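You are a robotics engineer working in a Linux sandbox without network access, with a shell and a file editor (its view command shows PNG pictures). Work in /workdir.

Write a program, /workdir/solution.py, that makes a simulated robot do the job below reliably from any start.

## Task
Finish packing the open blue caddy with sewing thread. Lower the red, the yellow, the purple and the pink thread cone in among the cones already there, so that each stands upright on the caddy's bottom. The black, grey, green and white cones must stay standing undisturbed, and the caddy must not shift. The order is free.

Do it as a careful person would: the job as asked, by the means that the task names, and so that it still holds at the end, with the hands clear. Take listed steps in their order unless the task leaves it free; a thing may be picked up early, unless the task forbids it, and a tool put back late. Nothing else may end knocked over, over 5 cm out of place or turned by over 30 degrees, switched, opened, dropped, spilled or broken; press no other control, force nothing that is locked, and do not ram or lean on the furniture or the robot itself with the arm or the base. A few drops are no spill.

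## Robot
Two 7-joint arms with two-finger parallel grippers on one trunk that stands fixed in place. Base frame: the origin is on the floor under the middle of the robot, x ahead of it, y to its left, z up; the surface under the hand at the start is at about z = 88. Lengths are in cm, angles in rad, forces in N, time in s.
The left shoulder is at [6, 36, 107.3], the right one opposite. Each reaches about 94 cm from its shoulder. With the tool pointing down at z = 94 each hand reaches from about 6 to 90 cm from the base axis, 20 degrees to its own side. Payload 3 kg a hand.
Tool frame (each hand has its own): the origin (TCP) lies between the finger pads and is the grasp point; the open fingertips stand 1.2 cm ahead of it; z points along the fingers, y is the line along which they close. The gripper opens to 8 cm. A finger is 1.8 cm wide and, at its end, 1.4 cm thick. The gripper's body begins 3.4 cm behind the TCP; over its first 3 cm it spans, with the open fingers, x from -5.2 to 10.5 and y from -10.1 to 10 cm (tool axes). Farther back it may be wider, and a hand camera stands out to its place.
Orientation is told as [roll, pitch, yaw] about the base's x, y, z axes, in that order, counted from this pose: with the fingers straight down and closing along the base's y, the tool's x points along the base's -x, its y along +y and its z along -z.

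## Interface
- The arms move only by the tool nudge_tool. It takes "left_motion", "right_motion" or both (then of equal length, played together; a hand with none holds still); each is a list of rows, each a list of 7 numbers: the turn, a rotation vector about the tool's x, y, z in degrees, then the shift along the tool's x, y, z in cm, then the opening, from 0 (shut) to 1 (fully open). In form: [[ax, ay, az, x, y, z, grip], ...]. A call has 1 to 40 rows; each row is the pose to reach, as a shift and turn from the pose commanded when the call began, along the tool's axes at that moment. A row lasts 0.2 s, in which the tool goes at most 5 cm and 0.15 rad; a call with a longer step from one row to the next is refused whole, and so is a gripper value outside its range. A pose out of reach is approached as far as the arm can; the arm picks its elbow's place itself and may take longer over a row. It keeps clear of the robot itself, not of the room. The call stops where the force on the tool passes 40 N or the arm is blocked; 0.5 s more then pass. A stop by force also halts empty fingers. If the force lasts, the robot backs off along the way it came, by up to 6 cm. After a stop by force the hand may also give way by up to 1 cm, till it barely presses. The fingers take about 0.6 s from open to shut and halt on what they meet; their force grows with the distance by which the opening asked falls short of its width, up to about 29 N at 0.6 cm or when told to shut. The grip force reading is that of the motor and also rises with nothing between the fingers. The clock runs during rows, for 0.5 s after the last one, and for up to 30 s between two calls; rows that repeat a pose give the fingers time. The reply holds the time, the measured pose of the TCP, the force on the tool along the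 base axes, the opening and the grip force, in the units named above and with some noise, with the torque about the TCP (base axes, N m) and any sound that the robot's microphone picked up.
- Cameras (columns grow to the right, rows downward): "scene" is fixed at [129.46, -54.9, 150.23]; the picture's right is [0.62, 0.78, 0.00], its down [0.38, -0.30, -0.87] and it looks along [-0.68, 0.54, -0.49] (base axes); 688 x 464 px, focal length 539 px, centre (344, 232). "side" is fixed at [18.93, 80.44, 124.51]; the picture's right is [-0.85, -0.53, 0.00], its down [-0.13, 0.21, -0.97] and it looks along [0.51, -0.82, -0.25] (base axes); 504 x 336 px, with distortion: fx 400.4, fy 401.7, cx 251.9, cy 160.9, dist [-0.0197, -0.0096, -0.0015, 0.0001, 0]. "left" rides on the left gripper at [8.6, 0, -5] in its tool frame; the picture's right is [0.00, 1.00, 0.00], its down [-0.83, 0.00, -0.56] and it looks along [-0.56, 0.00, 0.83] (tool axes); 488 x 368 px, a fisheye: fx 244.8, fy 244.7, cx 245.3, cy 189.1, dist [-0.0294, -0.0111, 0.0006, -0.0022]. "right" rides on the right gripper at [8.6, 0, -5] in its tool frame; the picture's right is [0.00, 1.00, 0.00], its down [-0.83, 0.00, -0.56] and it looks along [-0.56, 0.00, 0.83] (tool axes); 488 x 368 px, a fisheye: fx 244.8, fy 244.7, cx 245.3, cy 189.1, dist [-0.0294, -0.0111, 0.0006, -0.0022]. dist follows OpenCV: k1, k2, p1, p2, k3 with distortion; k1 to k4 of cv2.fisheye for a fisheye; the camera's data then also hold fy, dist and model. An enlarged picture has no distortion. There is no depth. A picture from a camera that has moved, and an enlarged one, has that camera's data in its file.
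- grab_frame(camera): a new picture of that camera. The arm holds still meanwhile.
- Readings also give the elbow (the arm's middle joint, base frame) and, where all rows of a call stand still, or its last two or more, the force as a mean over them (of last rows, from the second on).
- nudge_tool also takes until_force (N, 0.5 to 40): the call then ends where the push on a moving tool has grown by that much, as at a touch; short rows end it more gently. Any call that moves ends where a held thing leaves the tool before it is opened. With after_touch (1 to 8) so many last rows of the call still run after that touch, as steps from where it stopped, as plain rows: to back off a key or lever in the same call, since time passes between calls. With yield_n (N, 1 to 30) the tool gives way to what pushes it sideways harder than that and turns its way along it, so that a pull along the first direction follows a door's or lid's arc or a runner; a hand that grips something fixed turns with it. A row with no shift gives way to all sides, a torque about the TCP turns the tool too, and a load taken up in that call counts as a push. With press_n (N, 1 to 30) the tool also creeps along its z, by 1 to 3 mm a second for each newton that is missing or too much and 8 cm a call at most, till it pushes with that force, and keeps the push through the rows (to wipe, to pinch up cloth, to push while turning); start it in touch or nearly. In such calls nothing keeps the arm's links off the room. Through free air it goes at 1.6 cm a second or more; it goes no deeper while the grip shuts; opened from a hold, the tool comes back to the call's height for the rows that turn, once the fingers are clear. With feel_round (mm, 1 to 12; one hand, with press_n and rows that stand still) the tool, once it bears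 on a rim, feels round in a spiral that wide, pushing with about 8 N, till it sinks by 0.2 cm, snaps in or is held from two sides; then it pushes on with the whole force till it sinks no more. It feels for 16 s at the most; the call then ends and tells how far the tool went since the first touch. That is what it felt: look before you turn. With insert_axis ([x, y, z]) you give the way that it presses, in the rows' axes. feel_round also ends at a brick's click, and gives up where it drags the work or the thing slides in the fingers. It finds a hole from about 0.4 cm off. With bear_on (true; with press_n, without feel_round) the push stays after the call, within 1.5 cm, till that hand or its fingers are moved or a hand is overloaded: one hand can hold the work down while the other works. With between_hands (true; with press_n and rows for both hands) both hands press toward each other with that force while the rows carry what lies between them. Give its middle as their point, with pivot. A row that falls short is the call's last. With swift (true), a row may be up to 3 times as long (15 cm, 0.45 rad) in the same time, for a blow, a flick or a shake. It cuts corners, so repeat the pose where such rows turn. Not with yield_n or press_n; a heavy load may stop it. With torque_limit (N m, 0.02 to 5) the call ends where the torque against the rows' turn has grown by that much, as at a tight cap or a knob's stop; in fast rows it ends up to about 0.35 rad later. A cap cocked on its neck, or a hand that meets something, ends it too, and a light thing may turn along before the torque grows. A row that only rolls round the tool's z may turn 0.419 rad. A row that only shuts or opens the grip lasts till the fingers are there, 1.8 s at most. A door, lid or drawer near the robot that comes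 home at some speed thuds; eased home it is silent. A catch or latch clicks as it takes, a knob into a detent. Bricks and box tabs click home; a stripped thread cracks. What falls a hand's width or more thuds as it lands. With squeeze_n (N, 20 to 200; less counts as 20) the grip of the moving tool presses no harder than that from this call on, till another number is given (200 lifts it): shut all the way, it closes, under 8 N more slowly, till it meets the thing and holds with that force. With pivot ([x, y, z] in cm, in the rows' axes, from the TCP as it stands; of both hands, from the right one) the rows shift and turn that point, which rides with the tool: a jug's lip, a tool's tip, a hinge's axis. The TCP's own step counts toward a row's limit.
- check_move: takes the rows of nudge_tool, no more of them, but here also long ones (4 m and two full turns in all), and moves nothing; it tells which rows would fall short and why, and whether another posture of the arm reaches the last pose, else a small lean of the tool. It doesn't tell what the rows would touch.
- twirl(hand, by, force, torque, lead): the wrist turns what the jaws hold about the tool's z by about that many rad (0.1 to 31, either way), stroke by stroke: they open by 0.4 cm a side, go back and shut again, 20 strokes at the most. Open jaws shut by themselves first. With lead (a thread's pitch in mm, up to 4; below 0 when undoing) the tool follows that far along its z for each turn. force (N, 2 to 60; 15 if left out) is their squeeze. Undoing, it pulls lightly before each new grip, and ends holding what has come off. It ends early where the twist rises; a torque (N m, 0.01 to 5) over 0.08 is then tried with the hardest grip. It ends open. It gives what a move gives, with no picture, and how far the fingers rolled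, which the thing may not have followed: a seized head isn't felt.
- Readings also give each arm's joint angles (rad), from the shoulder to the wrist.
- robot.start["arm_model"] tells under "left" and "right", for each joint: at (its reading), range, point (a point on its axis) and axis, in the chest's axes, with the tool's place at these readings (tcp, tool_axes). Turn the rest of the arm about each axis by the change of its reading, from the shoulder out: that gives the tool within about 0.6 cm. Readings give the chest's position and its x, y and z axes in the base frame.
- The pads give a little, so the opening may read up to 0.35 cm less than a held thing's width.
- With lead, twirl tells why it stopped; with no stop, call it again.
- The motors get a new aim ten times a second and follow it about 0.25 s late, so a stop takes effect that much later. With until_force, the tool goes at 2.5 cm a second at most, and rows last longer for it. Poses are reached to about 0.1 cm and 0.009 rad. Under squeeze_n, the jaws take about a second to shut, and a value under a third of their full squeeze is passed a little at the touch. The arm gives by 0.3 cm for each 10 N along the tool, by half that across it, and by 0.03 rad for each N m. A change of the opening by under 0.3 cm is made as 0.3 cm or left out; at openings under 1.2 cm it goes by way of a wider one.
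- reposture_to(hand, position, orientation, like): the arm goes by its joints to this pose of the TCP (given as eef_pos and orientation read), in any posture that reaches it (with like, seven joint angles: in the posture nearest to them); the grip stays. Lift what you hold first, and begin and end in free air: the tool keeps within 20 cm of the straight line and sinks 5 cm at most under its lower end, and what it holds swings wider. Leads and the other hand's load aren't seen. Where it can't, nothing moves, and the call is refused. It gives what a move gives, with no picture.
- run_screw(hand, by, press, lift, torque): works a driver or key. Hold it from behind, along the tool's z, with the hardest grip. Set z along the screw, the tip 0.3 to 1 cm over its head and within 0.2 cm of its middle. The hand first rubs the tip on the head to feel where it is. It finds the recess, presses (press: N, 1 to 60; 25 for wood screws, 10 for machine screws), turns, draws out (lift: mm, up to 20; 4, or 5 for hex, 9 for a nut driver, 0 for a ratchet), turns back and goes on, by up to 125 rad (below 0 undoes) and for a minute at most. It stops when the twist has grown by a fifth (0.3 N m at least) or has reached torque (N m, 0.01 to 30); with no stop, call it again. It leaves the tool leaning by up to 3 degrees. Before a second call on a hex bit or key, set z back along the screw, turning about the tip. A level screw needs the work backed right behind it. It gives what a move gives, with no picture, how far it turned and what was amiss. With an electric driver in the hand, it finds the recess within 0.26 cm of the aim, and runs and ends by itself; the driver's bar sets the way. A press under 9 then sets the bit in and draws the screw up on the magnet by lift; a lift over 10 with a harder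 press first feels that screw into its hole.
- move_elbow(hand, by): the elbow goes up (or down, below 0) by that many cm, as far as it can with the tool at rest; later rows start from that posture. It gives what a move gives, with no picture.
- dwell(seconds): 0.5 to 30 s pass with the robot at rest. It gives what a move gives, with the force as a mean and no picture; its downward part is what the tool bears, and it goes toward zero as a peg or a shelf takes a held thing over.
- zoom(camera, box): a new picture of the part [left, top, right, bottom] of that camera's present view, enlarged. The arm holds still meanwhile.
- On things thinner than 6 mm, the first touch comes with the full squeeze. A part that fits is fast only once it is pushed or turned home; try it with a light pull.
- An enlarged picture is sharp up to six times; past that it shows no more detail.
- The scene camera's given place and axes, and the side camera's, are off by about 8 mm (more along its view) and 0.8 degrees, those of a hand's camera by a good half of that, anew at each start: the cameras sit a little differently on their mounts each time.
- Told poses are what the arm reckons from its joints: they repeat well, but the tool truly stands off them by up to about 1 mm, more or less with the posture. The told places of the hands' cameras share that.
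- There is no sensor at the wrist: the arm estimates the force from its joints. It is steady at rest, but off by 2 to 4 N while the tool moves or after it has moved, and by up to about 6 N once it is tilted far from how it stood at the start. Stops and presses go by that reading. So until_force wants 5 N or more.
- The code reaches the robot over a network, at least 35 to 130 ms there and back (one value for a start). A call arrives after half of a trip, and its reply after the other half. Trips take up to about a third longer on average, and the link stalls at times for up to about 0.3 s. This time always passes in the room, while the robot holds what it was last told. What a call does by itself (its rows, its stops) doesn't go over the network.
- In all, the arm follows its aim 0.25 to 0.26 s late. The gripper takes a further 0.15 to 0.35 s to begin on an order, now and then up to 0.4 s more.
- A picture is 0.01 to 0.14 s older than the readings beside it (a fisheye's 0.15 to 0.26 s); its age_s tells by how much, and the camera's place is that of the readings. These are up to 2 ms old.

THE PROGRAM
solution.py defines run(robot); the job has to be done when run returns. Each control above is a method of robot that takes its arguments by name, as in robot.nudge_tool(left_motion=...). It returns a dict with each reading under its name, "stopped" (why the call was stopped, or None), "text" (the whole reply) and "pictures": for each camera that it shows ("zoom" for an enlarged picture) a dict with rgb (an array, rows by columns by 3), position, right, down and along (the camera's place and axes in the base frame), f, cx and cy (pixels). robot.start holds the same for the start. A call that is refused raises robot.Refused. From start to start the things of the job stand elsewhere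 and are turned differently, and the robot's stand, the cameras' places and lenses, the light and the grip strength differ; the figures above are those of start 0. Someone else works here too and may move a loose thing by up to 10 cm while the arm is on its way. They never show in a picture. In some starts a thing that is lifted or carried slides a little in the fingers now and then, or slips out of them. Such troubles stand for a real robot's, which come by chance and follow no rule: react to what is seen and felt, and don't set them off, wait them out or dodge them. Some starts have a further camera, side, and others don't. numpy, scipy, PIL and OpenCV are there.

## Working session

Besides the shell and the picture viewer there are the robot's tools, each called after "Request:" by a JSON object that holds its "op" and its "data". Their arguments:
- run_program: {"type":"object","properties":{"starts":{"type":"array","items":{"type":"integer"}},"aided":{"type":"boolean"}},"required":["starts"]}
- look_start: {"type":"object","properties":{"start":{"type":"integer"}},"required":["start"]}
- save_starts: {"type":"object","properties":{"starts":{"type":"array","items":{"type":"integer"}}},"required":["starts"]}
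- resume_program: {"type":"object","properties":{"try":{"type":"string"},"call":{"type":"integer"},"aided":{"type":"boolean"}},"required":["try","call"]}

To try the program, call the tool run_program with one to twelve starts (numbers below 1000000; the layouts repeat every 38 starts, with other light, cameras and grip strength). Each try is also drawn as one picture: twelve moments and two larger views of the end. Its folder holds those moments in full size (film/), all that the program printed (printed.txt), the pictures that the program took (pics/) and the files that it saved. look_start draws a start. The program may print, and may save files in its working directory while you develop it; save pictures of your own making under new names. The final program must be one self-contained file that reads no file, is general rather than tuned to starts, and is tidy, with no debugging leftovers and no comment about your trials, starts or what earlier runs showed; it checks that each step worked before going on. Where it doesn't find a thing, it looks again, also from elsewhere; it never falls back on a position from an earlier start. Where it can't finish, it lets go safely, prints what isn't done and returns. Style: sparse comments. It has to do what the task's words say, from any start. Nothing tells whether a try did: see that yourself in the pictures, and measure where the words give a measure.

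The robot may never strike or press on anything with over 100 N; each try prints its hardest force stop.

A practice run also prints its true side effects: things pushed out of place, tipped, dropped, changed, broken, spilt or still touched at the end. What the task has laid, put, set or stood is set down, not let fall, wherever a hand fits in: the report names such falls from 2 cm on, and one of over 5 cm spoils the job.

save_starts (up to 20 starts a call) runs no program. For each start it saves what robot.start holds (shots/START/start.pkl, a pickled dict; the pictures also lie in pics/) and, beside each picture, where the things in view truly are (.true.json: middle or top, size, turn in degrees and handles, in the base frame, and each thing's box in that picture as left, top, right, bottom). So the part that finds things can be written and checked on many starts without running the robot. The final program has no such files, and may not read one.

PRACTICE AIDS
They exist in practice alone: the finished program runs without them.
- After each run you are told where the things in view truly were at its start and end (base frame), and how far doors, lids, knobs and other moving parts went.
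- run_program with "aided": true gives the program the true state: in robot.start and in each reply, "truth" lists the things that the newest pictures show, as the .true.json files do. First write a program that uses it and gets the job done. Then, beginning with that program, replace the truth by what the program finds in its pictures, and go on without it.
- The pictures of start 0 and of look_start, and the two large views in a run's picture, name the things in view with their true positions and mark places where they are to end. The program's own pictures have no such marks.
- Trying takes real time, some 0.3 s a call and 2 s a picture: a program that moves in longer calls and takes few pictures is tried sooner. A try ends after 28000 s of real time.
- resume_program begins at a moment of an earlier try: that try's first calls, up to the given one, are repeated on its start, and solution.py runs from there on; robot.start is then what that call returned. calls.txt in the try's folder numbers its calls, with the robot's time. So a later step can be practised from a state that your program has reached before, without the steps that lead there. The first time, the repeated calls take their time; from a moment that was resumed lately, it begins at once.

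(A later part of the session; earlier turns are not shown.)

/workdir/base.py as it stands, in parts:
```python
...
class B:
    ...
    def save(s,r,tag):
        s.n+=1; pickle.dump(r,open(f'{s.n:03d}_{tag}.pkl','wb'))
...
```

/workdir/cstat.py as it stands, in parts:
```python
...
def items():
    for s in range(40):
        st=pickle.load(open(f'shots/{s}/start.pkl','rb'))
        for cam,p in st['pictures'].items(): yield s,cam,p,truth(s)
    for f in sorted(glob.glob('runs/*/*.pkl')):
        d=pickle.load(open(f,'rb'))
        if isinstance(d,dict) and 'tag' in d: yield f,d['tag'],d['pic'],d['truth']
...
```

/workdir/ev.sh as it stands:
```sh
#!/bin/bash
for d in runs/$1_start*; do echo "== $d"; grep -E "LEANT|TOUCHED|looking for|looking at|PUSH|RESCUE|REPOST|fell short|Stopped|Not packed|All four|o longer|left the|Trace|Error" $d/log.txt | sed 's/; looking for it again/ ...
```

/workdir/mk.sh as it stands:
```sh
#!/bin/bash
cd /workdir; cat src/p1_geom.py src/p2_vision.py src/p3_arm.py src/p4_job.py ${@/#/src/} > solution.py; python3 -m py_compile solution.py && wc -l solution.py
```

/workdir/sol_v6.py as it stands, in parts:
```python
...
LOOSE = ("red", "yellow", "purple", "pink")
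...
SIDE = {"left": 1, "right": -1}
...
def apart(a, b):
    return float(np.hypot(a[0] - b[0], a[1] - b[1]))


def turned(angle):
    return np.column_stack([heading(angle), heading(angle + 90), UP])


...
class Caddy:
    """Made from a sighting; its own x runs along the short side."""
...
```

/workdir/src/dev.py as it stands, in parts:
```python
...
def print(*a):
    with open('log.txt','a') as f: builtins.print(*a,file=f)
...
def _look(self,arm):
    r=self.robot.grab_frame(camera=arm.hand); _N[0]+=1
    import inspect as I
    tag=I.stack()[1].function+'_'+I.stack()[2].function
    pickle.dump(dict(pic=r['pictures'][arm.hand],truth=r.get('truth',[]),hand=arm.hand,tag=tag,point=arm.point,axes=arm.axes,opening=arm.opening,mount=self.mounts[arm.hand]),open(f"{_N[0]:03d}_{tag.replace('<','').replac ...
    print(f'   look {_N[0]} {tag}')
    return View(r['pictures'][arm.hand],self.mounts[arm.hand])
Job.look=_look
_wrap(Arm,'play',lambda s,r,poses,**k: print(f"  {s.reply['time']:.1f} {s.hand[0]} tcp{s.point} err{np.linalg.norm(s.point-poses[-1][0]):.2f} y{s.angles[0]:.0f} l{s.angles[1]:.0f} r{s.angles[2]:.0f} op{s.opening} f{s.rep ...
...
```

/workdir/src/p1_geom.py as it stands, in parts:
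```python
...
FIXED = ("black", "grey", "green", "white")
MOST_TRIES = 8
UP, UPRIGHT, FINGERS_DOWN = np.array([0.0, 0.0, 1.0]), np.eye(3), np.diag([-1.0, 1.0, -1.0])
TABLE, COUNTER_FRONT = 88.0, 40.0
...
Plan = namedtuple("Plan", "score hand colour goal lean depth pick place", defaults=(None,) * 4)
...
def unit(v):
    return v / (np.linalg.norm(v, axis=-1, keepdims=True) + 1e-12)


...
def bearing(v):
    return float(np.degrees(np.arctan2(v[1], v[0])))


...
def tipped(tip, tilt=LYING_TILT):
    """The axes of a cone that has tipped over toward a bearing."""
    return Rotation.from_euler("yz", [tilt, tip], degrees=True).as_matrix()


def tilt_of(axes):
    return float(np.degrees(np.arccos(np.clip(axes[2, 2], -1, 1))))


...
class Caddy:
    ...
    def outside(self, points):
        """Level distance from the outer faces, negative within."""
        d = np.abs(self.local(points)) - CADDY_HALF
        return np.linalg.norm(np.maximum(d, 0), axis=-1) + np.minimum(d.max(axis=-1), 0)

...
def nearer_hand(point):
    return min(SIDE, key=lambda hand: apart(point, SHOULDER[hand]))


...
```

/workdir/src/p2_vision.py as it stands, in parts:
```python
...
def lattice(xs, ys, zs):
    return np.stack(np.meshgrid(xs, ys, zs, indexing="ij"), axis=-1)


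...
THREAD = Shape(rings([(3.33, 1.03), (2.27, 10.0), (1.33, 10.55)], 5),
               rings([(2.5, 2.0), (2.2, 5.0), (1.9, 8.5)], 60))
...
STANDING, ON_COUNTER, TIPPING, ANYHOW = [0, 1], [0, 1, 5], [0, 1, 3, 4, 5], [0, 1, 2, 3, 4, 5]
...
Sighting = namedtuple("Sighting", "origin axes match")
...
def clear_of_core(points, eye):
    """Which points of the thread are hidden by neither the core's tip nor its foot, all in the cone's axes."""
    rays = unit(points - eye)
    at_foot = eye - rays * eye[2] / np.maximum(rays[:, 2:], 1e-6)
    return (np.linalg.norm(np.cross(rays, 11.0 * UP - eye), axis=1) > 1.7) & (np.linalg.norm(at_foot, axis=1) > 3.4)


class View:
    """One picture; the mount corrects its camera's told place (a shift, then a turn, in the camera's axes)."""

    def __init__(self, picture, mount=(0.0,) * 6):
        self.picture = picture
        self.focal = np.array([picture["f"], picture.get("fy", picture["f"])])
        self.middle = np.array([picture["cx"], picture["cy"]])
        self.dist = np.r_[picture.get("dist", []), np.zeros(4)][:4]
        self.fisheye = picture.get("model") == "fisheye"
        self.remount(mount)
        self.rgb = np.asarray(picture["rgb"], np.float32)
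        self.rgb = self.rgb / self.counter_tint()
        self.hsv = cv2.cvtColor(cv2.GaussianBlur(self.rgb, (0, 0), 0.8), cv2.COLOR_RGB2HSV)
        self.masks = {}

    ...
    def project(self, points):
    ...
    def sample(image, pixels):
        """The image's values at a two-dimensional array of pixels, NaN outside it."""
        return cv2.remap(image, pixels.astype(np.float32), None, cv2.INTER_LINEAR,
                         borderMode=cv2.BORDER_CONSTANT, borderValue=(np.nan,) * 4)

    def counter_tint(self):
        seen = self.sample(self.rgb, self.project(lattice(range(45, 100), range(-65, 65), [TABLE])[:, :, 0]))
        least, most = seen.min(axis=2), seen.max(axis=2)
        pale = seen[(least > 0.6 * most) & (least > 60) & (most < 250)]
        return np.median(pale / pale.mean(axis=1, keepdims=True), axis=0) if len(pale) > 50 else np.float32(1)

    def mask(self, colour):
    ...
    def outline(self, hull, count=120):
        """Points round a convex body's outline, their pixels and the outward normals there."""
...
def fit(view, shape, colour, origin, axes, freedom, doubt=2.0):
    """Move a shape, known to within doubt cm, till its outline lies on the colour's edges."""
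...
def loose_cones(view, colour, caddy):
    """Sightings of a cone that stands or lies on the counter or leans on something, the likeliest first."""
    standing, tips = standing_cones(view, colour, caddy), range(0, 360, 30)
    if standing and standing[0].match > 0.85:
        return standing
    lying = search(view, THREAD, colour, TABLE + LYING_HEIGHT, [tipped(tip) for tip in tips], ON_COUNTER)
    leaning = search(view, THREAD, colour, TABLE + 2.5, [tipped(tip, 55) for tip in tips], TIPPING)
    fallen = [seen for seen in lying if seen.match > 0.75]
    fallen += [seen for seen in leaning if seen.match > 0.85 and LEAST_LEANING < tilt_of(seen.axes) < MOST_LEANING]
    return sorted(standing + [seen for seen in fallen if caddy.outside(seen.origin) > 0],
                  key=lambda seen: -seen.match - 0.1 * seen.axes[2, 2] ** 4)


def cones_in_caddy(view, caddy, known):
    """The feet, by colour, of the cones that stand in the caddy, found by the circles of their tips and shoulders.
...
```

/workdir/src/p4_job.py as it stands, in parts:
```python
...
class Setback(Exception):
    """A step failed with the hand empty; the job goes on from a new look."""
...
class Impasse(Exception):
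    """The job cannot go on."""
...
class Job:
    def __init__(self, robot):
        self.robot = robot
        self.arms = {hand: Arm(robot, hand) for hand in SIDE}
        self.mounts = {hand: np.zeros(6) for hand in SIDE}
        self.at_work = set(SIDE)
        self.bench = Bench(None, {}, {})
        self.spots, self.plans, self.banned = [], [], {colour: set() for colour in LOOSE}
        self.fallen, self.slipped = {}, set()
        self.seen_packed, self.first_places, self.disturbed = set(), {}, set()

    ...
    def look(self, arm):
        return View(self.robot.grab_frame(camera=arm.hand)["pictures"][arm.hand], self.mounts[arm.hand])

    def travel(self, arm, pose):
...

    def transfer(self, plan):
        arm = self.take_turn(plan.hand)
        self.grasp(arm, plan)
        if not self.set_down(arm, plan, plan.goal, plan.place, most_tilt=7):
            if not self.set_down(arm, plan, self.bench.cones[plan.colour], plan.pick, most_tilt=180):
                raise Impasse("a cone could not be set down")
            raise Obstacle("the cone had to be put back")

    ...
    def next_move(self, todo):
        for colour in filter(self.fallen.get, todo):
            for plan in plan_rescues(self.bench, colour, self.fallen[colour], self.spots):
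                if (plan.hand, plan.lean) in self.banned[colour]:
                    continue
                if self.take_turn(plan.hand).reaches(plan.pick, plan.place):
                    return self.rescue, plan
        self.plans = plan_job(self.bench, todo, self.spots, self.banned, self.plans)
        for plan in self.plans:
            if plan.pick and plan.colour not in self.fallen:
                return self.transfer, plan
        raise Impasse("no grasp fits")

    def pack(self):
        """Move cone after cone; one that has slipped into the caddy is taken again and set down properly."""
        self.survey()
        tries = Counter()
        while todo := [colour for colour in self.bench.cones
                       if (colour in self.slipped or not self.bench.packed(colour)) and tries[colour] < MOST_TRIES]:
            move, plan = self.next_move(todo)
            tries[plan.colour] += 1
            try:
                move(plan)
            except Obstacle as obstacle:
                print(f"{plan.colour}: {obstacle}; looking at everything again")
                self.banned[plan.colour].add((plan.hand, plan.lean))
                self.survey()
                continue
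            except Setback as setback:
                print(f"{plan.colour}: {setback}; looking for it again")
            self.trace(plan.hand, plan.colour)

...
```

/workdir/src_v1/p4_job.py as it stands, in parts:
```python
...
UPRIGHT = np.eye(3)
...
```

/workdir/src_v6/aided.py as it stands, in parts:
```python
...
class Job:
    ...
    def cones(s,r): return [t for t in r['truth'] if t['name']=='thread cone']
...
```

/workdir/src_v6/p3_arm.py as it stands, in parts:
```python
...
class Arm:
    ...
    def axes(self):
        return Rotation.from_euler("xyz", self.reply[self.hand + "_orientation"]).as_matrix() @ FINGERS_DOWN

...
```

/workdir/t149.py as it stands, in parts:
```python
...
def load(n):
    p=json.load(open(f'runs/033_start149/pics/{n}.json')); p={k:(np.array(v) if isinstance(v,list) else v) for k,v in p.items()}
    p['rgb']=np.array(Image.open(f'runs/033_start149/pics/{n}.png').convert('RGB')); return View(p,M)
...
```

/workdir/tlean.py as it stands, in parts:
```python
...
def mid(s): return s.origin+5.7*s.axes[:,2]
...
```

View /workdir/v/a.png

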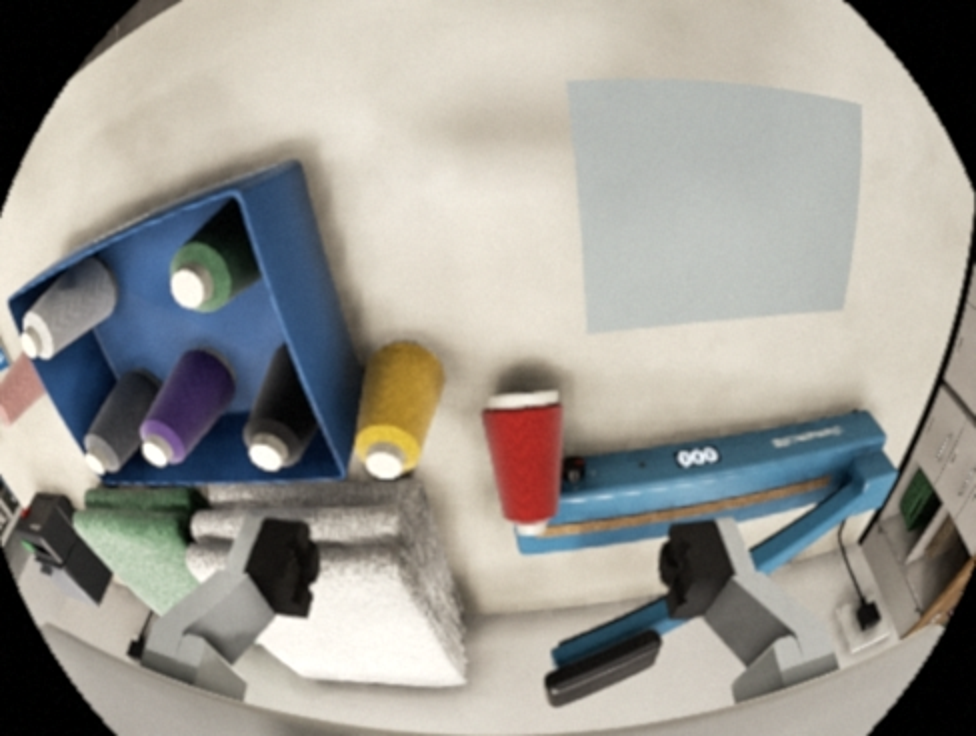

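```bash
cd /workdir && python - <<'E'
def sub(p,*pairs):
    s=open(p).read()
    for a,b in pairs:
        assert s.count(a)==1,(p,a,s.count(a))
        s=s.replace(a,b)
    open(p,'w').write(s)
sub('src/p1_geom.py',("MOST_TRIES = 8","MOST_TRIES = 12"))
sub('src/p2_vision.py',
("standing[0].match > 0.85","standing[0].match > 0.9"),
('''    return sorted(standing + [seen for seen in fallen if caddy.outside(seen.origin) > 0],
                  key=lambda seen: -seen.match - 0.1 * seen.axes[2, 2] ** 4)
''','''    return sorted(standing + [seen for seen in fallen if caddy.outside(seen.origin) > 0], key=lambda seen: -seen.match)
'''))
sub('src/p4_job.py',
('''    def transfer(self, plan):
''','''    def transfer(self, plan):
        if not plan.pick:
            raise Setback("no grasp fits")
'''),
('''        raise Impasse("no grasp fits")
''','''        stuck = next(filter(self.fallen.get, todo), self.plans[0].colour)
        return self.transfer, Plan(0, nearer_hand(self.bench.cones[stuck]), stuck, None)
'''),
("            tries[plan.colour] += 1\n","            tries[plan.colour] += 1 if plan.pick else MOST_TRIES // 3\n"))
E
./mk.sh dev.py
```

```text
1190 solution.py
```

Request:
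{"op": "resume_program", "data": {"try": "033_start149", "call": 155, "aided": true}}

```text
start 149: the program ran to its end; ended at 655 s after 134 calls; force stops 0; side effects: none; picture: runs/035_start149/film.png
truly, at the start (base frame, cm): thread cone middle [59.4, 23.6, 93.7], turned 75.0 degrees; room caddy top [84.4, -2.0, 88.3], turned -90.0 degrees; thread cone middle [90.8, 33.5, 93.7], turned 48.0 degrees; thread cone middle [61.3, -9.4, 93.7], turned 48.0 degrees; thread cone middle [89.9, -43.6, 93.7], turned -43.0 degrees; thread cone middle [90.9, 8.5, 94.1], turned 180.0 degrees; thread cone middle [90.9, -12.5, 94.1], turned -180.0 degrees; thread cone middle [77.9, 8.5, 94.1], turned 180.0 degrees; thread cone middle [77.9, -12.5, 94.1], turned 180.0 degrees; laundry list pad middle [68.0, -48.0, 88.4], turned -86.0 degrees; room caddy middle [84.4, -2.0, 93.0], turned -90.0 degrees
truly, at the end (base frame, cm): thread cone middle [84.4, 3.8, 94.1], turned 98.0 degrees; room caddy top [84.4, -2.0, 88.3], turned -90.0 degrees; thread cone middle [78.7, -2.5, 94.1], turned 22.0 degrees; thread cone middle [89.7, -2.3, 94.1], turned 24.0 degrees; thread cone middle [84.6, -8.0, 94.1], turned -16.0 degrees; thread cone middle [90.9, 8.5, 94.1], turned 180.0 degrees; thread cone middle [90.9, -12.5, 94.1], turned 180.0 degrees; thread cone middle [77.9, 8.5, 94.1], turned 180.0 degrees; thread cone middle [77.9, -12.5, 94.1], turned 180.0 degrees; laundry list pad middle [68.0, -48.0, 88.4], turned -86.0 degrees; film sleeve middle [75.0, 45.0, 88.0], its own corners [[85.0, 58.0, 88.0], [65.0, 58.0, 88.0], [65.0, 32.0, 88.0], [85.0, 32.0, 88.0]], 100% lying open
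truly, parts that move: bag sealer timer dial turns from -80 (shut) to 80 (open) degrees: -80 at the start, -80 to -80 on the way, -80 at the end; bag sealer arm turns from 0 (shut) to 18 (open) degrees: -0 at the start, -0 to -0 on the way, -0 at the end; tickets drawer slides from 0 (shut) to 390 (open) mm: 0 at the start, 0 to 0 on the way, 0 at the end; ticket printer print key slides from 0 (shut) to 3 (open) mm: -0 at the start, -0 to -0 on the way, -0 at the end; ticket printer power switch turns from 0 (shut) to 24 (open) degrees: -0 at the start, -0 to -0 on the way, -0 at the end; ticket printer lid turns from 0 (shut) to 95 (open) degrees: -0 at the start, -0 to -0 on the way, -0 at the end
```

Request:
{"op": "resume_program", "data": {"try": "031_start103", "call": 112, "aided": true}}

```text
start 103: the program ran to its end; ended at 648 s after 138 calls; force stops 0; side effects: none; picture: runs/036_start103/film.png
truly, at the start (base frame, cm): thread cone middle [94.2, 32.7, 93.7], turned -117.0 degrees; room caddy top [83.0, -2.0, 88.3], turned -90.0 degrees; thread cone middle [84.0, 21.1, 93.7], turned -92.0 degrees; thread cone middle [59.2, -20.7, 93.7], turned 58.0 degrees; thread cone middle [83.3, -32.8, 93.7], turned -64.0 degrees; thread cone middle [89.5, 8.5, 94.1], turned 180.0 degrees; thread cone middle [89.5, -12.5, 94.1], turned 180.0 degrees; thread cone middle [76.5, 8.5, 94.1], turned 180.0 degrees; thread cone middle [76.5, -12.5, 94.1], turned 180.0 degrees; room caddy middle [83.0, -2.0, 93.0], turned -90.0 degrees; laundry list pad middle [73.0, -48.0, 88.4], turned -86.0 degrees
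truly, at the end (base frame, cm): thread cone middle [82.9, 4.0, 94.1], turned -140.0 degrees; room caddy top [83.0, -2.0, 88.3], turned -90.0 degrees; thread cone middle [76.4, -0.6, 94.1], turned -24.0 degrees; thread cone middle [88.7, -2.6, 94.1], turned 44.0 degrees; thread cone middle [81.6, -7.0, 94.1], turned -44.0 degrees; thread cone middle [89.5, 8.5, 94.1], turned 180.0 degrees; thread cone middle [89.5, -12.5, 94.1], turned 180.0 degrees; thread cone middle [76.5, 8.5, 94.1], turned 180.0 degrees; thread cone middle [76.5, -12.5, 94.1], turned 180.0 degrees; laundry list pad middle [73.0, -48.0, 88.4], turned -86.0 degrees
truly, parts that move: bag sealer timer dial turns from -80 (shut) to 80 (open) degrees: -80 at the start, -80 to -80 on the way, -80 at the end; bag sealer arm turns from 0 (shut) to 18 (open) degrees: -0 at the start, -0 to -0 on the way, -0 at the end; tickets drawer slides from 0 (shut) to 390 (open) mm: 0 at the start, 0 to 0 on the way, 0 at the end; ticket printer power switch turns from 0 (shut) to 24 (open) degrees: -0 at the start, -0 to -0 on the way, -0 at the end; ticket printer print key slides from 0 (shut) to 3 (open) mm: -0 at the start, -0 to -0 on the way, -0 at the end
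```

```bash
cd /workdir && ./ev.sh 035 230; ./ev.sh 036 230
```

```text
== runs/035_start149
      1 pink: no grasp fits
      1 RESCUE right pink [ 85.52 -26.96  90.5 ] 101 52 pick [ 85.07 -24.63  92.33] 101 32 -10 8.0 place [ 65.34 -29.46  91.1 ] 148 -8.994288763129639
      1 pink: the cone is not where it was
      1 RESCUE right pink [ 85.49 -27.38  90.5 ] 94 62 pick [ 84.88 -19.4   94.84] 94 15 -10 6.6 place [57.69 -0.56 91.1 ] 172 -16.87185363256743
      1   571.7 r tcp[ 84.76 -19.5  105.56] err6.95 y94 l15 r-10 op0.0 f[1.0, -1.5, -2.4] rel[  1.04  -4.1  -11.86] cone[85.8, -23.6, 93.7] tilt0 row 9 (right hand): the held thing left the tool
      1 pink: the cone slipped out
      1 All four cones stand in the caddy.
== runs/036_start103
      1   373.7 l tcp[ 93.74  31.58 102.02] err9.52 y-183 l-30 r0 op3.91 f[2.7, 1.2, 0.2] rel[-0.04 -0.48 -8.32] cone[93.7, 31.1, 93.7] tilt0 row 5 (left hand): the held thing left the tool
      1 red: the cone slipped out
      1 All four cones stand in the caddy.
```

```bash
cd /workdir && cut -c1-200 runs/035_start149/log.txt | sed 's/ J\[.*//' | sed -n '/SURVEY/,/slipped out/p' | grep -v INSPECT; echo ======; cut -c1-200 runs/036_start103/log.txt | sed 's/ J\[.*//' | head -4;  grep -E "SURVEY" runs/036_start103/log.txt | cut -c300-; grep PLAN runs/036_start103/log.txt
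```

```text
   SURVEY {'left': array([ 0.09, -0.08, -0.66,  0.05,  0.08, -0.11]), 'right': array([ 0.31,  0.34,  0.36, -0.21,  0.16,  0.13])} [84.52 -1.91 88.4 ] -179.75011224097338 {'black': array([91.02,  8.67,
PLAN right pink [ 89.54 -18.52  88.  ] [84.8  -8.73 88.4 ] score-5.00 leanNone depthNone None
  424.1 r tcp[ 52.04 -42.04 124.01] err0.06 y18 l12 r0 op7.96 f[2.0, -1.2, -1.8]  
  427.7 l tcp[ 89.26  33.69 112.5 ] err0.03 y-2 l20 r0 op7.96 f[-2.8, -0.5, -0.6] rel[  1.54  -0.19 -18.8 ] cone[90.8, 33.5, 93.7] tilt0 
   CHECK every row is in reach
  432.9 l tcp[ 90.8   33.74 102.31] err0.08 y-2 l20 r0 op7.96 f[-2.3, -1.0, 0.1] rel[ 0.   -0.24 -8.61] cone[90.8, 33.5, 93.7] tilt0 
   look 16 confirm_grasp
   fit confirm yellow [90.88 33.52 88.  ] moved0.19 m1.00
  434.6 l tcp[ 90.9   33.53 100.62] err0.03 y-2 l20 r0 op7.96 f[-2.2, 0.5, -1.2] rel[-0.1  -0.03 -6.92] cone[90.8, 33.5, 93.7] tilt0 
   look 17 confirm_grasp
   fit confirm yellow [90.88 33.55 88.  ] moved0.03 m1.00
  436.4 l tcp[90.91 33.53 98.84] err0.04 y-2 l20 r0 op7.96 f[-2.0, -0.4, -1.3] rel[-0.11 -0.03 -5.14] cone[90.8, 33.5, 93.7] tilt0 
   look 18 confirm_grasp
   fit confirm yellow [90.9  33.52 88.  ] moved0.04 m0.99
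  438.2 l tcp[90.9  33.53 97.14] err0.04 y-2 l20 r0 op7.96 f[-2.7, -0.1, -1.2] rel[-0.1  -0.03 -3.44] cone[90.8, 33.5, 93.7] tilt0 
   look 19 confirm_grasp
   fit confirm yellow [90.9  33.56 88.  ] moved0.04 m0.97
  439.9 l tcp[90.93 33.62 97.03] err0.10 y-2 l20 r0 op7.96 f[-2.8, -0.8, -1.1] rel[-0.13 -0.12 -3.33] cone[90.8, 33.5, 93.7] tilt0 
  442.1 l tcp[90.9  33.57 97.11] err0.03 y-2 l20 r0 op4.96 f[-3.1, -1.0, -1.6] rel[-0.1  -0.07 -3.31] cone[90.8, 33.5, 93.8] tilt0 
  445.3 l tcp[ 89.58  33.59 111.5 ] err0.03 y-2 l20 r0 op4.96 f[-2.7, -1.5, -4.2] rel[-0.08 -0.09 -3.3 ] cone[89.5, 33.5, 108.2] tilt0 
   look 20 hang_g
   fit hang yellow [ 89.59  33.57 102.55] moved0.02 m1.00
   HANG [-0.   -0.   -8.95] 0.4
  446.8 l tcp[ 89.59  33.59 111.51] err0.03 y-2 l20 r0 op4.96 f[-2.6, -1.5, -4.3] rel[-0.09 -0.09 -3.31] cone[89.5, 33.5, 108.2] tilt0 
  451.2 l tcp[ 78.77  -2.56 111.44] err0.08 y-28 l20 r0 op4.96 f[-2.1, 0.2, -3.0] rel[-0.07  0.06 -3.44] cone[78.7, -2.5, 108.0] tilt2 
   look 21 hang_g
   fit hang yellow [ 78.74  -2.22 102.47] moved0.34 m0.95
   HANG [-0.    0.   -8.97] 2.1
  452.9 l tcp[ 78.77  -2.56 111.45] err0.08 y-28 l20 r0 op4.96 f[-2.1, 0.2, -3.0] rel[-0.07  0.06 -3.45] cone[78.7, -2.5, 108.0] tilt2 
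  458.8 l tcp[78.79 -2.66 99.35] err0.06 y-28 l20 r0 op4.96 f[-2.0, -0.4, -0.8] rel[-0.09  0.06 -3.45] cone[78.7, -2.6, 95.9] tilt2 
  461.7 l tcp[78.82 -2.59 97.65] err1.28 y-28 l20 r-0 op4.96 f[-1.6, -0.1, 0.2] rel[-0.12  0.09 -3.45] cone[78.7, -2.5, 94.2] tilt2 stopped in row 11 (left hand): the force on the tool changed by as m
  462.9 l tcp[78.82 -2.59 97.64] err0.01 y-28 l20 r-0 op5.33 f[-1.9, -0.5, 0.0] rel[-0.12  0.09 -3.54] cone[78.7, -2.5, 94.1] tilt0 
  464.0 l tcp[78.82 -2.59 97.64] err0.01 y-28 l20 r-0 op5.74 f[-1.9, -0.4, 0.2] rel[-0.12  0.09 -3.54] cone[78.7, -2.5, 94.1] tilt0 
  465.0 l tcp[78.82 -2.59 97.64] err0.01 y-28 l20 r-0 op6.62 f[-1.9, -0.4, 0.1] rel[-0.12  0.09 -3.54] cone[78.7, -2.5, 94.1] tilt0 
  468.3 l tcp[ 78.82  -2.69 111.46] err0.11 y-28 l20 r-0 op6.62 f[-2.3, -1.2, -2.6] rel[ -0.12   0.19 -17.36] cone[78.7, -2.5, 94.1] tilt0 
  469.5 l tcp[ 78.83  -2.68 111.46] err0.07 y-28 l20 r-0 op7.99 f[-2.2, -1.2, -2.6] rel[ -0.13   0.18 -17.36] cone[78.7, -2.5, 94.1] tilt0 
  473.4 l tcp[ 72.27   1.79 113.48] err0.06 y-109 l-5 r-0 op7.99 f[-2.6, 0.2, -2.0] rel[  6.43  -4.29 -19.38] cone[78.7, -2.5, 94.1] tilt0 
  477.2 l tcp[ 79.64  -1.07 115.47] err0.13 y-191 l-30 r0 op7.99 f[-2.9, -0.4, -0.6] rel[ -0.94  -1.43 -21.37] cone[78.7, -2.5, 94.1] tilt0 
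   look 22 look_at_look_into_caddy
   fit contents blue [84.53 -1.92 88.  ] moved0.02 m0.91
PLAN right pink [ 89.54 -18.52  88.  ] [84.5  -7.99 88.4 ] score-5.00 leanNone depthNone None
pink: no grasp fits; looking for it again
  504.5 l tcp[ 65.79  20.48 119.74] err0.06 y-104 l-9 r0 op7.99 f[-1.9, -1.2, -1.9]  
  508.3 l tcp[ 51.97  41.92 124.06] err0.10 y-18 l12 r0 op7.99 f[-2.6, -0.8, -1.2]  
  512.0 r tcp[ 77.69 -20.97 116.96] err0.07 y12 l0 r0 op7.96 f[1.3, -0.6, -1.4]  
   look 23 look_at_<genexpr>
  518.5 r tcp[ 75.12 -12.99 116.19] err0.01 y100 l-15 r0 op7.96 f[3.6, 0.9, -0.3]  
  522.4 r tcp[ 79.56  -2.66 115.38] err0.07 y188 l-30 r0 op7.96 f[2.1, -1.3, -1.9] rel[ -0.86   0.16 -21.28] cone[78.7, -2.5, 94.1] tilt0 
   look 24 look_at_look_into_caddy
   fit contents blue [84.55 -1.87 88.  ] moved0.05 m0.95
   CHECK right hand would fall short: row 2, 3, 4, 5, 6, 7, 8, 9, 10 (row 2: the arm is stretched; short by 6.7 cm and 1.379 rad; another posture of the arm reaches the last pose)
   CHECK right hand would fall short: row 2, 3, 4, 5, 6, 7, 8, 9, 10 (row 2: the arm is stretched; short by 6.7 cm and 1.379 rad; another posture of the arm reaches the last pose)
   CHECK every row is in reach
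RESCUE right pink [ 85.52 -26.96  90.5 ] 101 52 pick [ 85.07 -24.63  92.33] 101 32 -10 8.0 place [ 65.34 -29.46  91.1 ] 148 -8.994288763129639
  524.4 r tcp[ 79.57  -2.66 115.4 ] err0.05 y188 l-30 r0 op7.96 f[2.3, -1.4, -1.9] rel[ -0.87   0.16 -21.3 ] cone[78.7, -2.5, 94.1] tilt0 
  528.8 r tcp[ 83.64 -24.78 112.45] err0.08 y101 l32 r-10 op7.96 f[2.1, -1.1, -0.2] rel[  1.56   2.48 -18.75] cone[85.2, -22.3, 93.7] tilt55 
  535.0 r tcp[ 85.11 -24.58  99.33] err0.06 y101 l32 r-10 op7.96 f[0.6, -1.5, -2.0] rel[ 0.09  2.28 -5.63] cone[85.2, -22.3, 93.7] tilt55 
   look 25 confirm_rescue
   fit confirm pink [ 85.95 -27.59  90.54] moved0.76 m0.29
pink: the cone is not where it was; looking for it again
  537.5 r tcp[ 83.91 -24.73 111.54] err0.07 y101 l32 r-10 op7.96 f[1.1, -1.0, -2.7] rel[  1.29   2.43 -17.84] cone[85.2, -22.3, 93.7] tilt55 
  541.6 r tcp[ 78.21 -23.56 116.93] err0.09 y10 l0 r0 op7.96 f[1.5, -0.8, -0.1]  
   look 26 look_at_<genexpr>
  548.3 r tcp[ 75.56 -14.15 116.12] err0.08 y99 l-15 r0 op7.96 f[1.1, -2.3, -0.9]  
  552.3 r tcp[ 79.66  -2.62 115.45] err0.09 y188 l-30 r0 op7.96 f[3.2, -2.5, -0.2] rel[ -0.96   0.12 -21.35] cone[78.7, -2.5, 94.1] tilt0 
   look 27 look_at_look_into_caddy
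   fit contents blue [84.57 -1.95 88.  ] moved0.06 m0.85
   CHECK right hand would fall short: row 2, 3, 4, 5, 6, 7, 8, 9, 10 (row 2: the arm is stretched; short by 6.4 cm and 1.449 rad; another posture of the arm reaches the last pose)
   CHECK right hand would fall short: row 2, 3, 4, 5, 6, 7, 8, 9, 10 (row 2: the arm is stretched; short by 6.4 cm and 1.449 rad; another posture of the arm reaches the last pose)
   CHECK every row is in reach
RESCUE right pink [ 85.49 -27.38  90.5 ] 94 62 pick [ 84.88 -19.4   94.84] 94 15 -10 6.6 place [57.69 -0.56 91.1 ] 172 -16.87185363256743
  554.7 r tcp[ 79.67  -2.63 115.43] err0.05 y188 l-30 r0 op6.59 f[3.2, -1.8, 0.2] rel[ -0.97   0.13 -21.33] cone[78.7, -2.5, 94.1] tilt0 
  558.9 r tcp[ 84.34 -19.58 112.51] err0.06 y94 l15 r-10 op6.59 f[0.4, -1.0, -0.8] rel[  0.86  -2.72 -18.81] cone[85.2, -22.3, 93.7] tilt55 
  564.0 r tcp[ 84.86 -19.45 101.85] err0.06 y94 l15 r-10 op6.59 f[2.0, -1.4, -0.4] rel[ 0.34 -2.85 -8.15] cone[85.2, -22.3, 93.7] tilt55 
   look 28 confirm_rescue
   fit confirm pink [ 85.89 -27.13  90.65] moved0.47 m0.95
  567.7 r tcp[ 84.8  -19.64  95.7 ] err0.06 y94 l15 r-10 op6.59 f[1.1, -2.4, -1.9] rel[ 0.4  -2.66 -2.  ] cone[85.2, -22.3, 93.7] tilt55 
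  569.5 r tcp[ 84.79 -19.64  95.69] err0.04 y94 l15 r-10 op4.85 f[1.1, -2.3, -1.9] rel[ 0.41 -2.66 -1.99] cone[85.2, -22.3, 93.7] tilt55 
  571.7 r tcp[ 84.76 -19.5  105.56] err6.95 y94 l15 r-10 op0.0 f[1.0, -1.5, -2.4] rel[  1.04  -4.1  -11.86] cone[85.8, -23.6, 93.7] tilt0 stopped in row 9 (right hand): the held thing left the tool; t
  573.1 r tcp[ 84.76 -19.5  105.59] err0.03 y94 l15 r-10 op5.7 f[0.9, -1.5, -2.2] rel[  1.04  -4.1  -11.89] cone[85.8, -23.6, 93.7] tilt0 
pink: the cone slipped out; looking for it again
======
  274.5 l tcp[ 83.64   4.13 111.56] err0.09 y-173 l-30 r0 op7.99 f[2.6, 4.2, 0.5] rel[  5.86   4.37 -17.46] cone[89.5, 8.5, 94.1] tilt0 
  278.1 l tcp[ 67.93  23.14 117.92] err0.21 y-95 l-9 r0 op7.99 f[3.0, 2.4, 0.4]  
  281.8 l tcp[ 52.14  41.98 124.21] err0.25 y-18 l12 r0 op7.99 f[2.1, 2.0, 0.8]  
  283.2 r tcp[ 52.   -41.98 124.02] err0.03 y18 l12 r0 op7.99 f[1.0, -0.7, 0.9]  
 array([ 76.37, -12.61,  88.4 ])} {'red': array([94.  , 31.66, 88.  ]), 'yellow': array([91.47, 16.57, 88.  ]), 'pink': array([ 83.1 , -32.54,  88.  ]), 'purple': array([88.71, -2.6 , 88.4 ])}
PLAN left red [94.   31.66 88.  ] [82.79  4.09 88.4 ] score-0.11 lean-30 depth2.4 (-183, 8.0, -173, 6.6)
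PLAN left red [93.75 30.84 88.  ] [82.79  4.09 88.4 ] score-0.09 lean-30 depth2.4 (-153, 8.0, -173, 6.6)
PLAN right pink [ 83.1  -32.54  88.  ] [81.65 -6.99 88.4 ] score0.83 lean10 depth2.4 (3, 8.0, 21, 6.6)
PLAN left yellow [91.47 16.57 88.  ] [76.29 -0.73 88.4 ] score-2.52 lean45 depth2.4 (-63, 6.6, 2, 6.6)
```

```bash
cd /workdir && python - <<'E'
import pickle,glob,numpy as np
from PIL import Image
ims=[pickle.load(open(glob.glob(f'runs/035_start149/{n}_*.pkl')[0],'rb'))['pic']['rgb'] for n in ('023','025','028')]
Image.fromarray(np.hstack(ims)).save('v/a.png')
E
```

```text
(no output)
```

View /workdir/v/a.png

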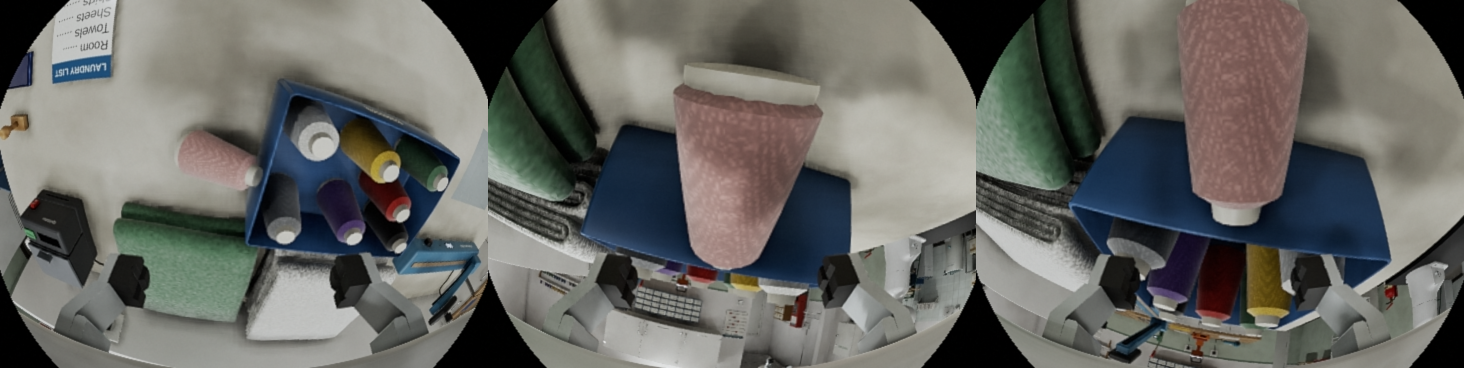

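```bash
cd /workdir && ./mk.sh && cat > tconf.py <<'E'
from tlean import *
import cv2
d=pickle.load(open('runs/035_start149/025_confirm_rescue.pkl','rb')); v=View(d['pic'],d['mount'])
o,a=np.array([85.52,-26.96,90.5]),tipped(101,52)
def draw(v,hs,c):
    im=v.picture['rgb'].copy(); m=v.mask(c)>0
    im[m]=(im[m]*0.5+[0,127,0]).astype(np.uint8)
    for (o,a),col in zip(hs,[(255,255,0),(0,255,255),(255,0,0)]):
        P,px,_=v.outline(o+THREAD.hull@a.T); ok=clear_of_core((P-o)@a,(v.position-o)@a)
        for p,k in zip(px,ok): cv2.circle(im,tuple(int(x) for x in p),1 if k else 0,col,-1)
    return im
T=[]
for doubt in (1.5,2.5):
    s=fit(v,THREAD,'pink',o,a,ANYHOW,doubt); s2=fit(v,THREAD,'pink',s.origin,s.axes,ANYHOW,doubt)
    for x in (s,s2): print(doubt,x.origin,round(bearing(x.axes[:,2])),round(tilt_of(x.axes)),x.match)
    T.append(draw(v,[(o,a),(s.origin,s.axes),(s2.origin,s2.axes)],'pink'))
Image.fromarray(np.hstack(T)).resize((1464,552)).save('v/a.png')
E
python tconf.py
```

```text
1127 solution.py
1.5 [ 85.9 -27.5  90.5] 104 81 0.23611111111111108
1.5 [ 88.9 -33.4  94. ] 111 91 0.0
2.5 [ 85.1 -23.7  87.1] 100 43 0.10185185185185185
2.5 [ 89.3 -34.8  90.3] 115 75 0.0
```

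View /workdir/v/a.png

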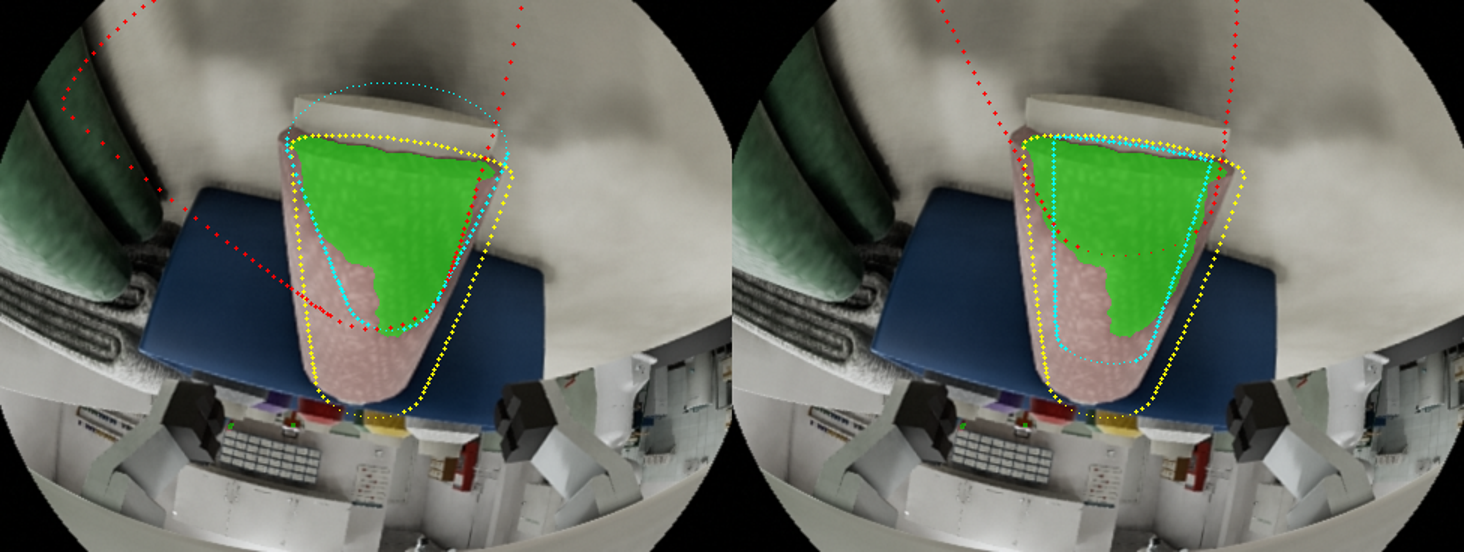

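```bash
cd /workdir && cat > ttint.py <<'E'
from tlean import *
import collections
G=lattice(range(45, 100), range(-65, 65), [TABLE])[:, :, 0]
def tint(v,rgb,steep):
    seen=v.sample(rgb,v.project(G))
    if steep: seen=seen[unit(v.position-G)[...,2]>steep]
    else: seen=seen.reshape(-1,3)
    least,most=seen.min(axis=1),seen.max(axis=1)
    pale=seen[(least>0.6*most)&(least>60)&(most<250)]
    return np.median(pale/pale.mean(axis=1,keepdims=True),axis=0) if len(pale)>50 else np.ones(3)
E=collections.defaultdict(list)
for run in sorted(glob.glob('runs/02[0-9]*')+glob.glob('runs/03*')):
    ref={}
    for f in sorted(glob.glob(run+'/*.pkl')):
        d=pickle.load(open(f,'rb'))
        if 'pic' not in d: continue
        v=View(d['pic']); rgb=np.asarray(d['pic']['rgb'],np.float32)
        r=ref.setdefault(d['hand'],tint(v,rgb,0))
        for s in (0,0.3,0.45,0.6): E[s].append((float(np.abs(tint(v,rgb,s)-r).max()),f[5:]))
for s,L in E.items():
    e=np.array([x for x,_ in L]); print(s,len(e),np.percentile(e,[50,90,99,99.8]).round(3).tolist(),(e>0.04).sum(),[(round(a,3),b) for a,b in sorted(L)[-4:]])
E
timeout 560 python ttint.py
```

```text
0 1856 [0.003, 0.015, 0.035, 0.077] 15 [(0.077, '022_start66/057_confirm_grasp.pkl'), (0.077, '022_start66/060_hang_g.pkl'), (0.077, '036_start103/031_confirm_grasp.pkl'), (0.09, '035_start149/025_confirm_rescue.pkl')]
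0.3 1856 [0.003, 0.016, 0.036, 0.057] 14 [(0.059, '022_start66/059_confirm_grasp.pkl'), (0.077, '022_start66/056_confirm_grasp.pkl'), (0.077, '022_start66/057_confirm_grasp.pkl'), (0.077, '022_start66/060_hang_g.pkl')]
0.45 1856 [0.004, 0.018, 0.04, 0.07] 19 [(0.077, '022_start66/056_confirm_grasp.pkl'), (0.077, '022_start66/057_confirm_grasp.pkl'), (0.077, '022_start66/059_confirm_grasp.pkl'), (0.077, '022_start66/060_hang_g.pkl')]
0.6 1856 [0.005, 0.025, 0.073, 0.084] 73 [(0.085, '029_start83/015_hang_g.pkl'), (0.088, '029_start104/018_hang_g.pkl'), (0.138, '030_start87/035_hang_g.pkl'), (0.271, '020_start81/021_hang_g.pkl')]
```

```bash
cd /workdir && python - <<'E'
def sub(p,*pairs):
    s=open(p).read()
    for a,b in pairs:
        assert s.count(a)==1,(p,a,s.count(a))
        s=s.replace(a,b)
    open(p,'w').write(s)
sub('src/p2_vision.py',
("mount=(0.0,) * 6):","mount=(0.0,) * 6, cast=None):"),
("        self.rgb = self.rgb / self.counter_tint()\n","        self.cast = self.counter_tint() if cast is None else cast\n        self.rgb = self.rgb / self.cast\n"))
sub('src/p4_job.py',
("        self.mounts = {hand: np.zeros(6) for hand in SIDE}\n","        self.mounts, self.casts = {hand: np.zeros(6) for hand in SIDE}, {}\n"),
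('''        return View(self.robot.grab_frame(camera=arm.hand)["pictures"][arm.hand], self.mounts[arm.hand])
''','''        """A view from the hand. Its camera's colour cast is kept from the first, which shows the counter widely."""
        picture = self.robot.grab_frame(camera=arm.hand)["pictures"][arm.hand]
        view = View(picture, self.mounts[arm.hand], self.casts.get(arm.hand))
        self.casts[arm.hand] = view.cast
        return view
'''))
sub('src/dev.py',("    return View(r['pictures'][arm.hand],self.mounts[arm.hand])\n","    v=View(r['pictures'][arm.hand],self.mounts[arm.hand],self.casts.get(arm.hand)); self.casts[arm.hand]=v.cast; return v\n"))
E
./mk.sh; cat > treg.py <<'E'
from tlean import *
import sol_v6 as O, collections
k=int(sys.argv[1]); R=collections.defaultdict(list); rng=np.random.default_rng(0)
for run in sorted(glob.glob('runs/01[6-9]*')+glob.glob('runs/02[0-9]*')+glob.glob('runs/03*'))[k::2]:
    ref={}
    for f in sorted(glob.glob(run+'/*.pkl')):
        d=pickle.load(open(f,'rb'))
        if 'mount' not in d: continue
        v=View(d['pic'],d['mount'],ref.get(d['hand'])); ref[d['hand']]=v.cast
        kind=d['tag'].split('_')[0]+('R' if 'rescue' in d['tag'] else '')
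        T=[t for t in d['truth'] if t['name']=='thread cone']
        if not T: continue
        w=O.View(d['pic'],d['mount'])
        if 'into_caddy' in d['tag']:
            B=[t for t in d['truth'] if t['name']=='room caddy']
            ins=[np.array(t['centre']) for t in T if 94<t['centre'][2]<94.3]
            if len(ins)<4: continue
            c=(np.min(ins,0)+np.max(ins,0))/2; cad=Caddy(Sighting(c,turned(0),1))
            a,b=cones_in_caddy(v,cad,{}),O.cones_in_caddy(w,cad,{})
            same=set(a)==set(b) and all(apart(a[x],b[x])<0.4 for x in a)
            R['contents'].append((same,len(a)==len(ins),len(b)==len(ins),0))
            if not same: print(f,'new',sorted(a),'old',sorted(b),len(ins))
            continue
        if kind not in('confirm','confirmR','hang'): continue
        t=min(T,key=lambda t:apart(t['centre'],d['point'])); tc=np.array(t['centre'])
        if apart(tc,d['point'])>(6 if kind=='confirmR' else 1.5): continue
        c=max(LOOSE,key=lambda c:np.nan_to_num(v.sample(v.mask(c),v.project(tc+rng.normal(0,0.7,(1,30,3))))).mean())
        if kind=='confirmR':
            yaw=bearing(d['axes'][:,1])-90
            cand=[tipped(yaw+x,t['tilt']) for x in (0,180)]; fr=ANYHOW
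        else: cand=[UPRIGHT]; fr=STANDING if kind=='confirm' else ANYHOW[:5]
        off=np.r_[rng.normal(0,0.25,2),0]
        a=max((fit(v,THREAD,c,tc-5.7*A[:,2]+off,A,fr,1.5) for A in cand),key=lambda s:s.match)
        b=max((O.fit(w,O.THREAD,c,tc-5.7*A[:,2]+off,A,fr,1.5) for A in cand),key=lambda s:s.match)
        R[kind].append((a.match,b.match,apart(mid(a),tc),apart(mid(b),tc)))
        if a.match<b.match-0.12 or a.match<0.6: print(f,c,np.round(R[kind][-1],2).tolist())
for kind,L in R.items():
    L=np.array(L,float); print(kind,len(L),'mean',L.mean(0).round(3).tolist(),'min',L.min(0).round(2).tolist(),'max',L.max(0).round(2).tolist())
E
export OMP_NUM_THREADS=1; (timeout 560 python treg.py 0 > o1.txt 2>&1 &) ; timeout 560 python treg.py 1 > o2.txt 2>&1; sleep 20; cat o1.txt o2.txt
```

```text
1132 solution.py
runs/018_start69/044_confirm_rescue.pkl red [0.36, 0.51, 1.01, 1.95]
runs/018_start69/053_confirm_grasp.pkl red [0.59, 0.59, 0.3, 0.3]
runs/022_start66/028_confirm_grasp.pkl purple [0.8, 0.95, 0.05, 0.04]
runs/022_start66/030_confirm_grasp.pkl purple [0.84, 0.99, 0.07, 0.06]
runs/022_start66/031_confirm_grasp.pkl purple [0.8, 0.96, 0.08, 0.07]
runs/022_start66/056_confirm_grasp.pkl pink [0.58, 0.6, 0.41, 0.39]
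runs/022_start66/059_confirm_grasp.pkl pink [0.58, 0.73, 0.3, 0.22]
runs/030_start90/011_confirm_grasp.pkl pink [0.62, 0.81, 0.09, 0.09]
runs/030_start92/012_confirm_grasp.pkl purple [0.53, 0.6, 0.05, 0.1]
runs/030_start92/032_confirm_grasp.pkl pink [0.64, 0.84, 0.11, 0.11]
runs/030_start92/034_confirm_grasp.pkl pink [0.6, 0.6, 0.14, 0.14]
runs/030_start94/011_confirm_grasp.pkl red [0.58, 0.58, 0.14, 0.14]
runs/030_start94/012_confirm_grasp.pkl red [0.51, 0.48, 0.11, 0.09]
runs/036_start103/013_confirm_grasp.pkl red [0.58, 0.57, 0.24, 0.24]
runs/036_start103/019_confirm_grasp.pkl red [0.58, 0.58, 0.27, 0.26]
runs/036_start103/021_hang_g.pkl red [0.54, 0.55, 0.18, 0.18]
hang 231 mean [0.958, 0.955, 0.156, 0.155] min [0.54, 0.36, 0.01, 0.01] max [1.0, 1.0, 0.39, 0.36]
contents 208 mean [1.0, 0.923, 0.923, 0.0] min [1.0, 0.0, 0.0, 0.0] max [1.0, 1.0, 1.0, 0.0]
confirmR 35 mean [0.963, 0.95, 0.153, 0.18] min [0.36, 0.51, 0.01, 0.01] max [1.0, 1.0, 1.01, 1.95]
confirm 380 mean [0.929, 0.934, 0.153, 0.152] min [0.51, 0.48, 0.01, 0.01] max [1.0, 1.0, 0.45, 0.41]
runs/019_start66/033_confirm_grasp.pkl purple [0.79, 0.94, 0.05, 0.04]
runs/019_start66/034_confirm_grasp.pkl purple [0.76, 0.97, 0.1, 0.05]
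runs/019_start66/053_confirm_grasp.pkl pink [0.56, 0.6, 0.48, 0.45]
runs/020_start78/017_confirm_grasp.pkl purple [0.51, 0.54, 0.1, 0.09]
runs/020_start78/018_confirm_grasp.pkl purple [0.48, 0.51, 0.1, 0.1]
runs/020_start78/019_confirm_grasp.pkl purple [0.56, 0.62, 0.11, 0.12]
runs/020_start78/020_confirm_grasp.pkl purple [0.53, 0.6, 0.11, 0.11]
runs/029_start108/014_hang_g.pkl yellow [0.79, 0.99, 0.2, 0.17]
runs/029_start78/017_confirm_grasp.pkl purple [0.51, 0.55, 0.1, 0.09]
runs/029_start78/018_confirm_grasp.pkl purple [0.49, 0.54, 0.09, 0.09]
runs/029_start78/019_confirm_grasp.pkl purple [0.55, 0.54, 0.07, 0.07]
runs/029_start78/021_hang_g.pkl purple [0.6, 0.73, 0.11, 0.1]
runs/031_start103/013_confirm_grasp.pkl red [0.52, 0.52, 0.26, 0.27]
runs/031_start103/014_hang_g.pkl red [0.55, 0.56, 0.2, 0.22]
hang 245 mean [0.957, 0.954, 0.166, 0.165] min [0.55, 0.35, 0.0, 0.01] max [1.0, 1.0, 0.38, 0.38]
contents 222 mean [1.0, 1.0, 1.0, 0.0] min [1.0, 1.0, 1.0, 0.0] max [1.0, 1.0, 1.0, 0.0]
confirmR 55 mean [0.971, 0.955, 0.135, 0.16] min [0.81, 0.4, 0.02, 0.02] max [1.0, 1.0, 0.29, 1.61]
confirm 404 mean [0.943, 0.946, 0.143, 0.141] min [0.48, 0.51, 0.0, 0.0] max [1.0, 1.0, 0.5, 0.46]
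```

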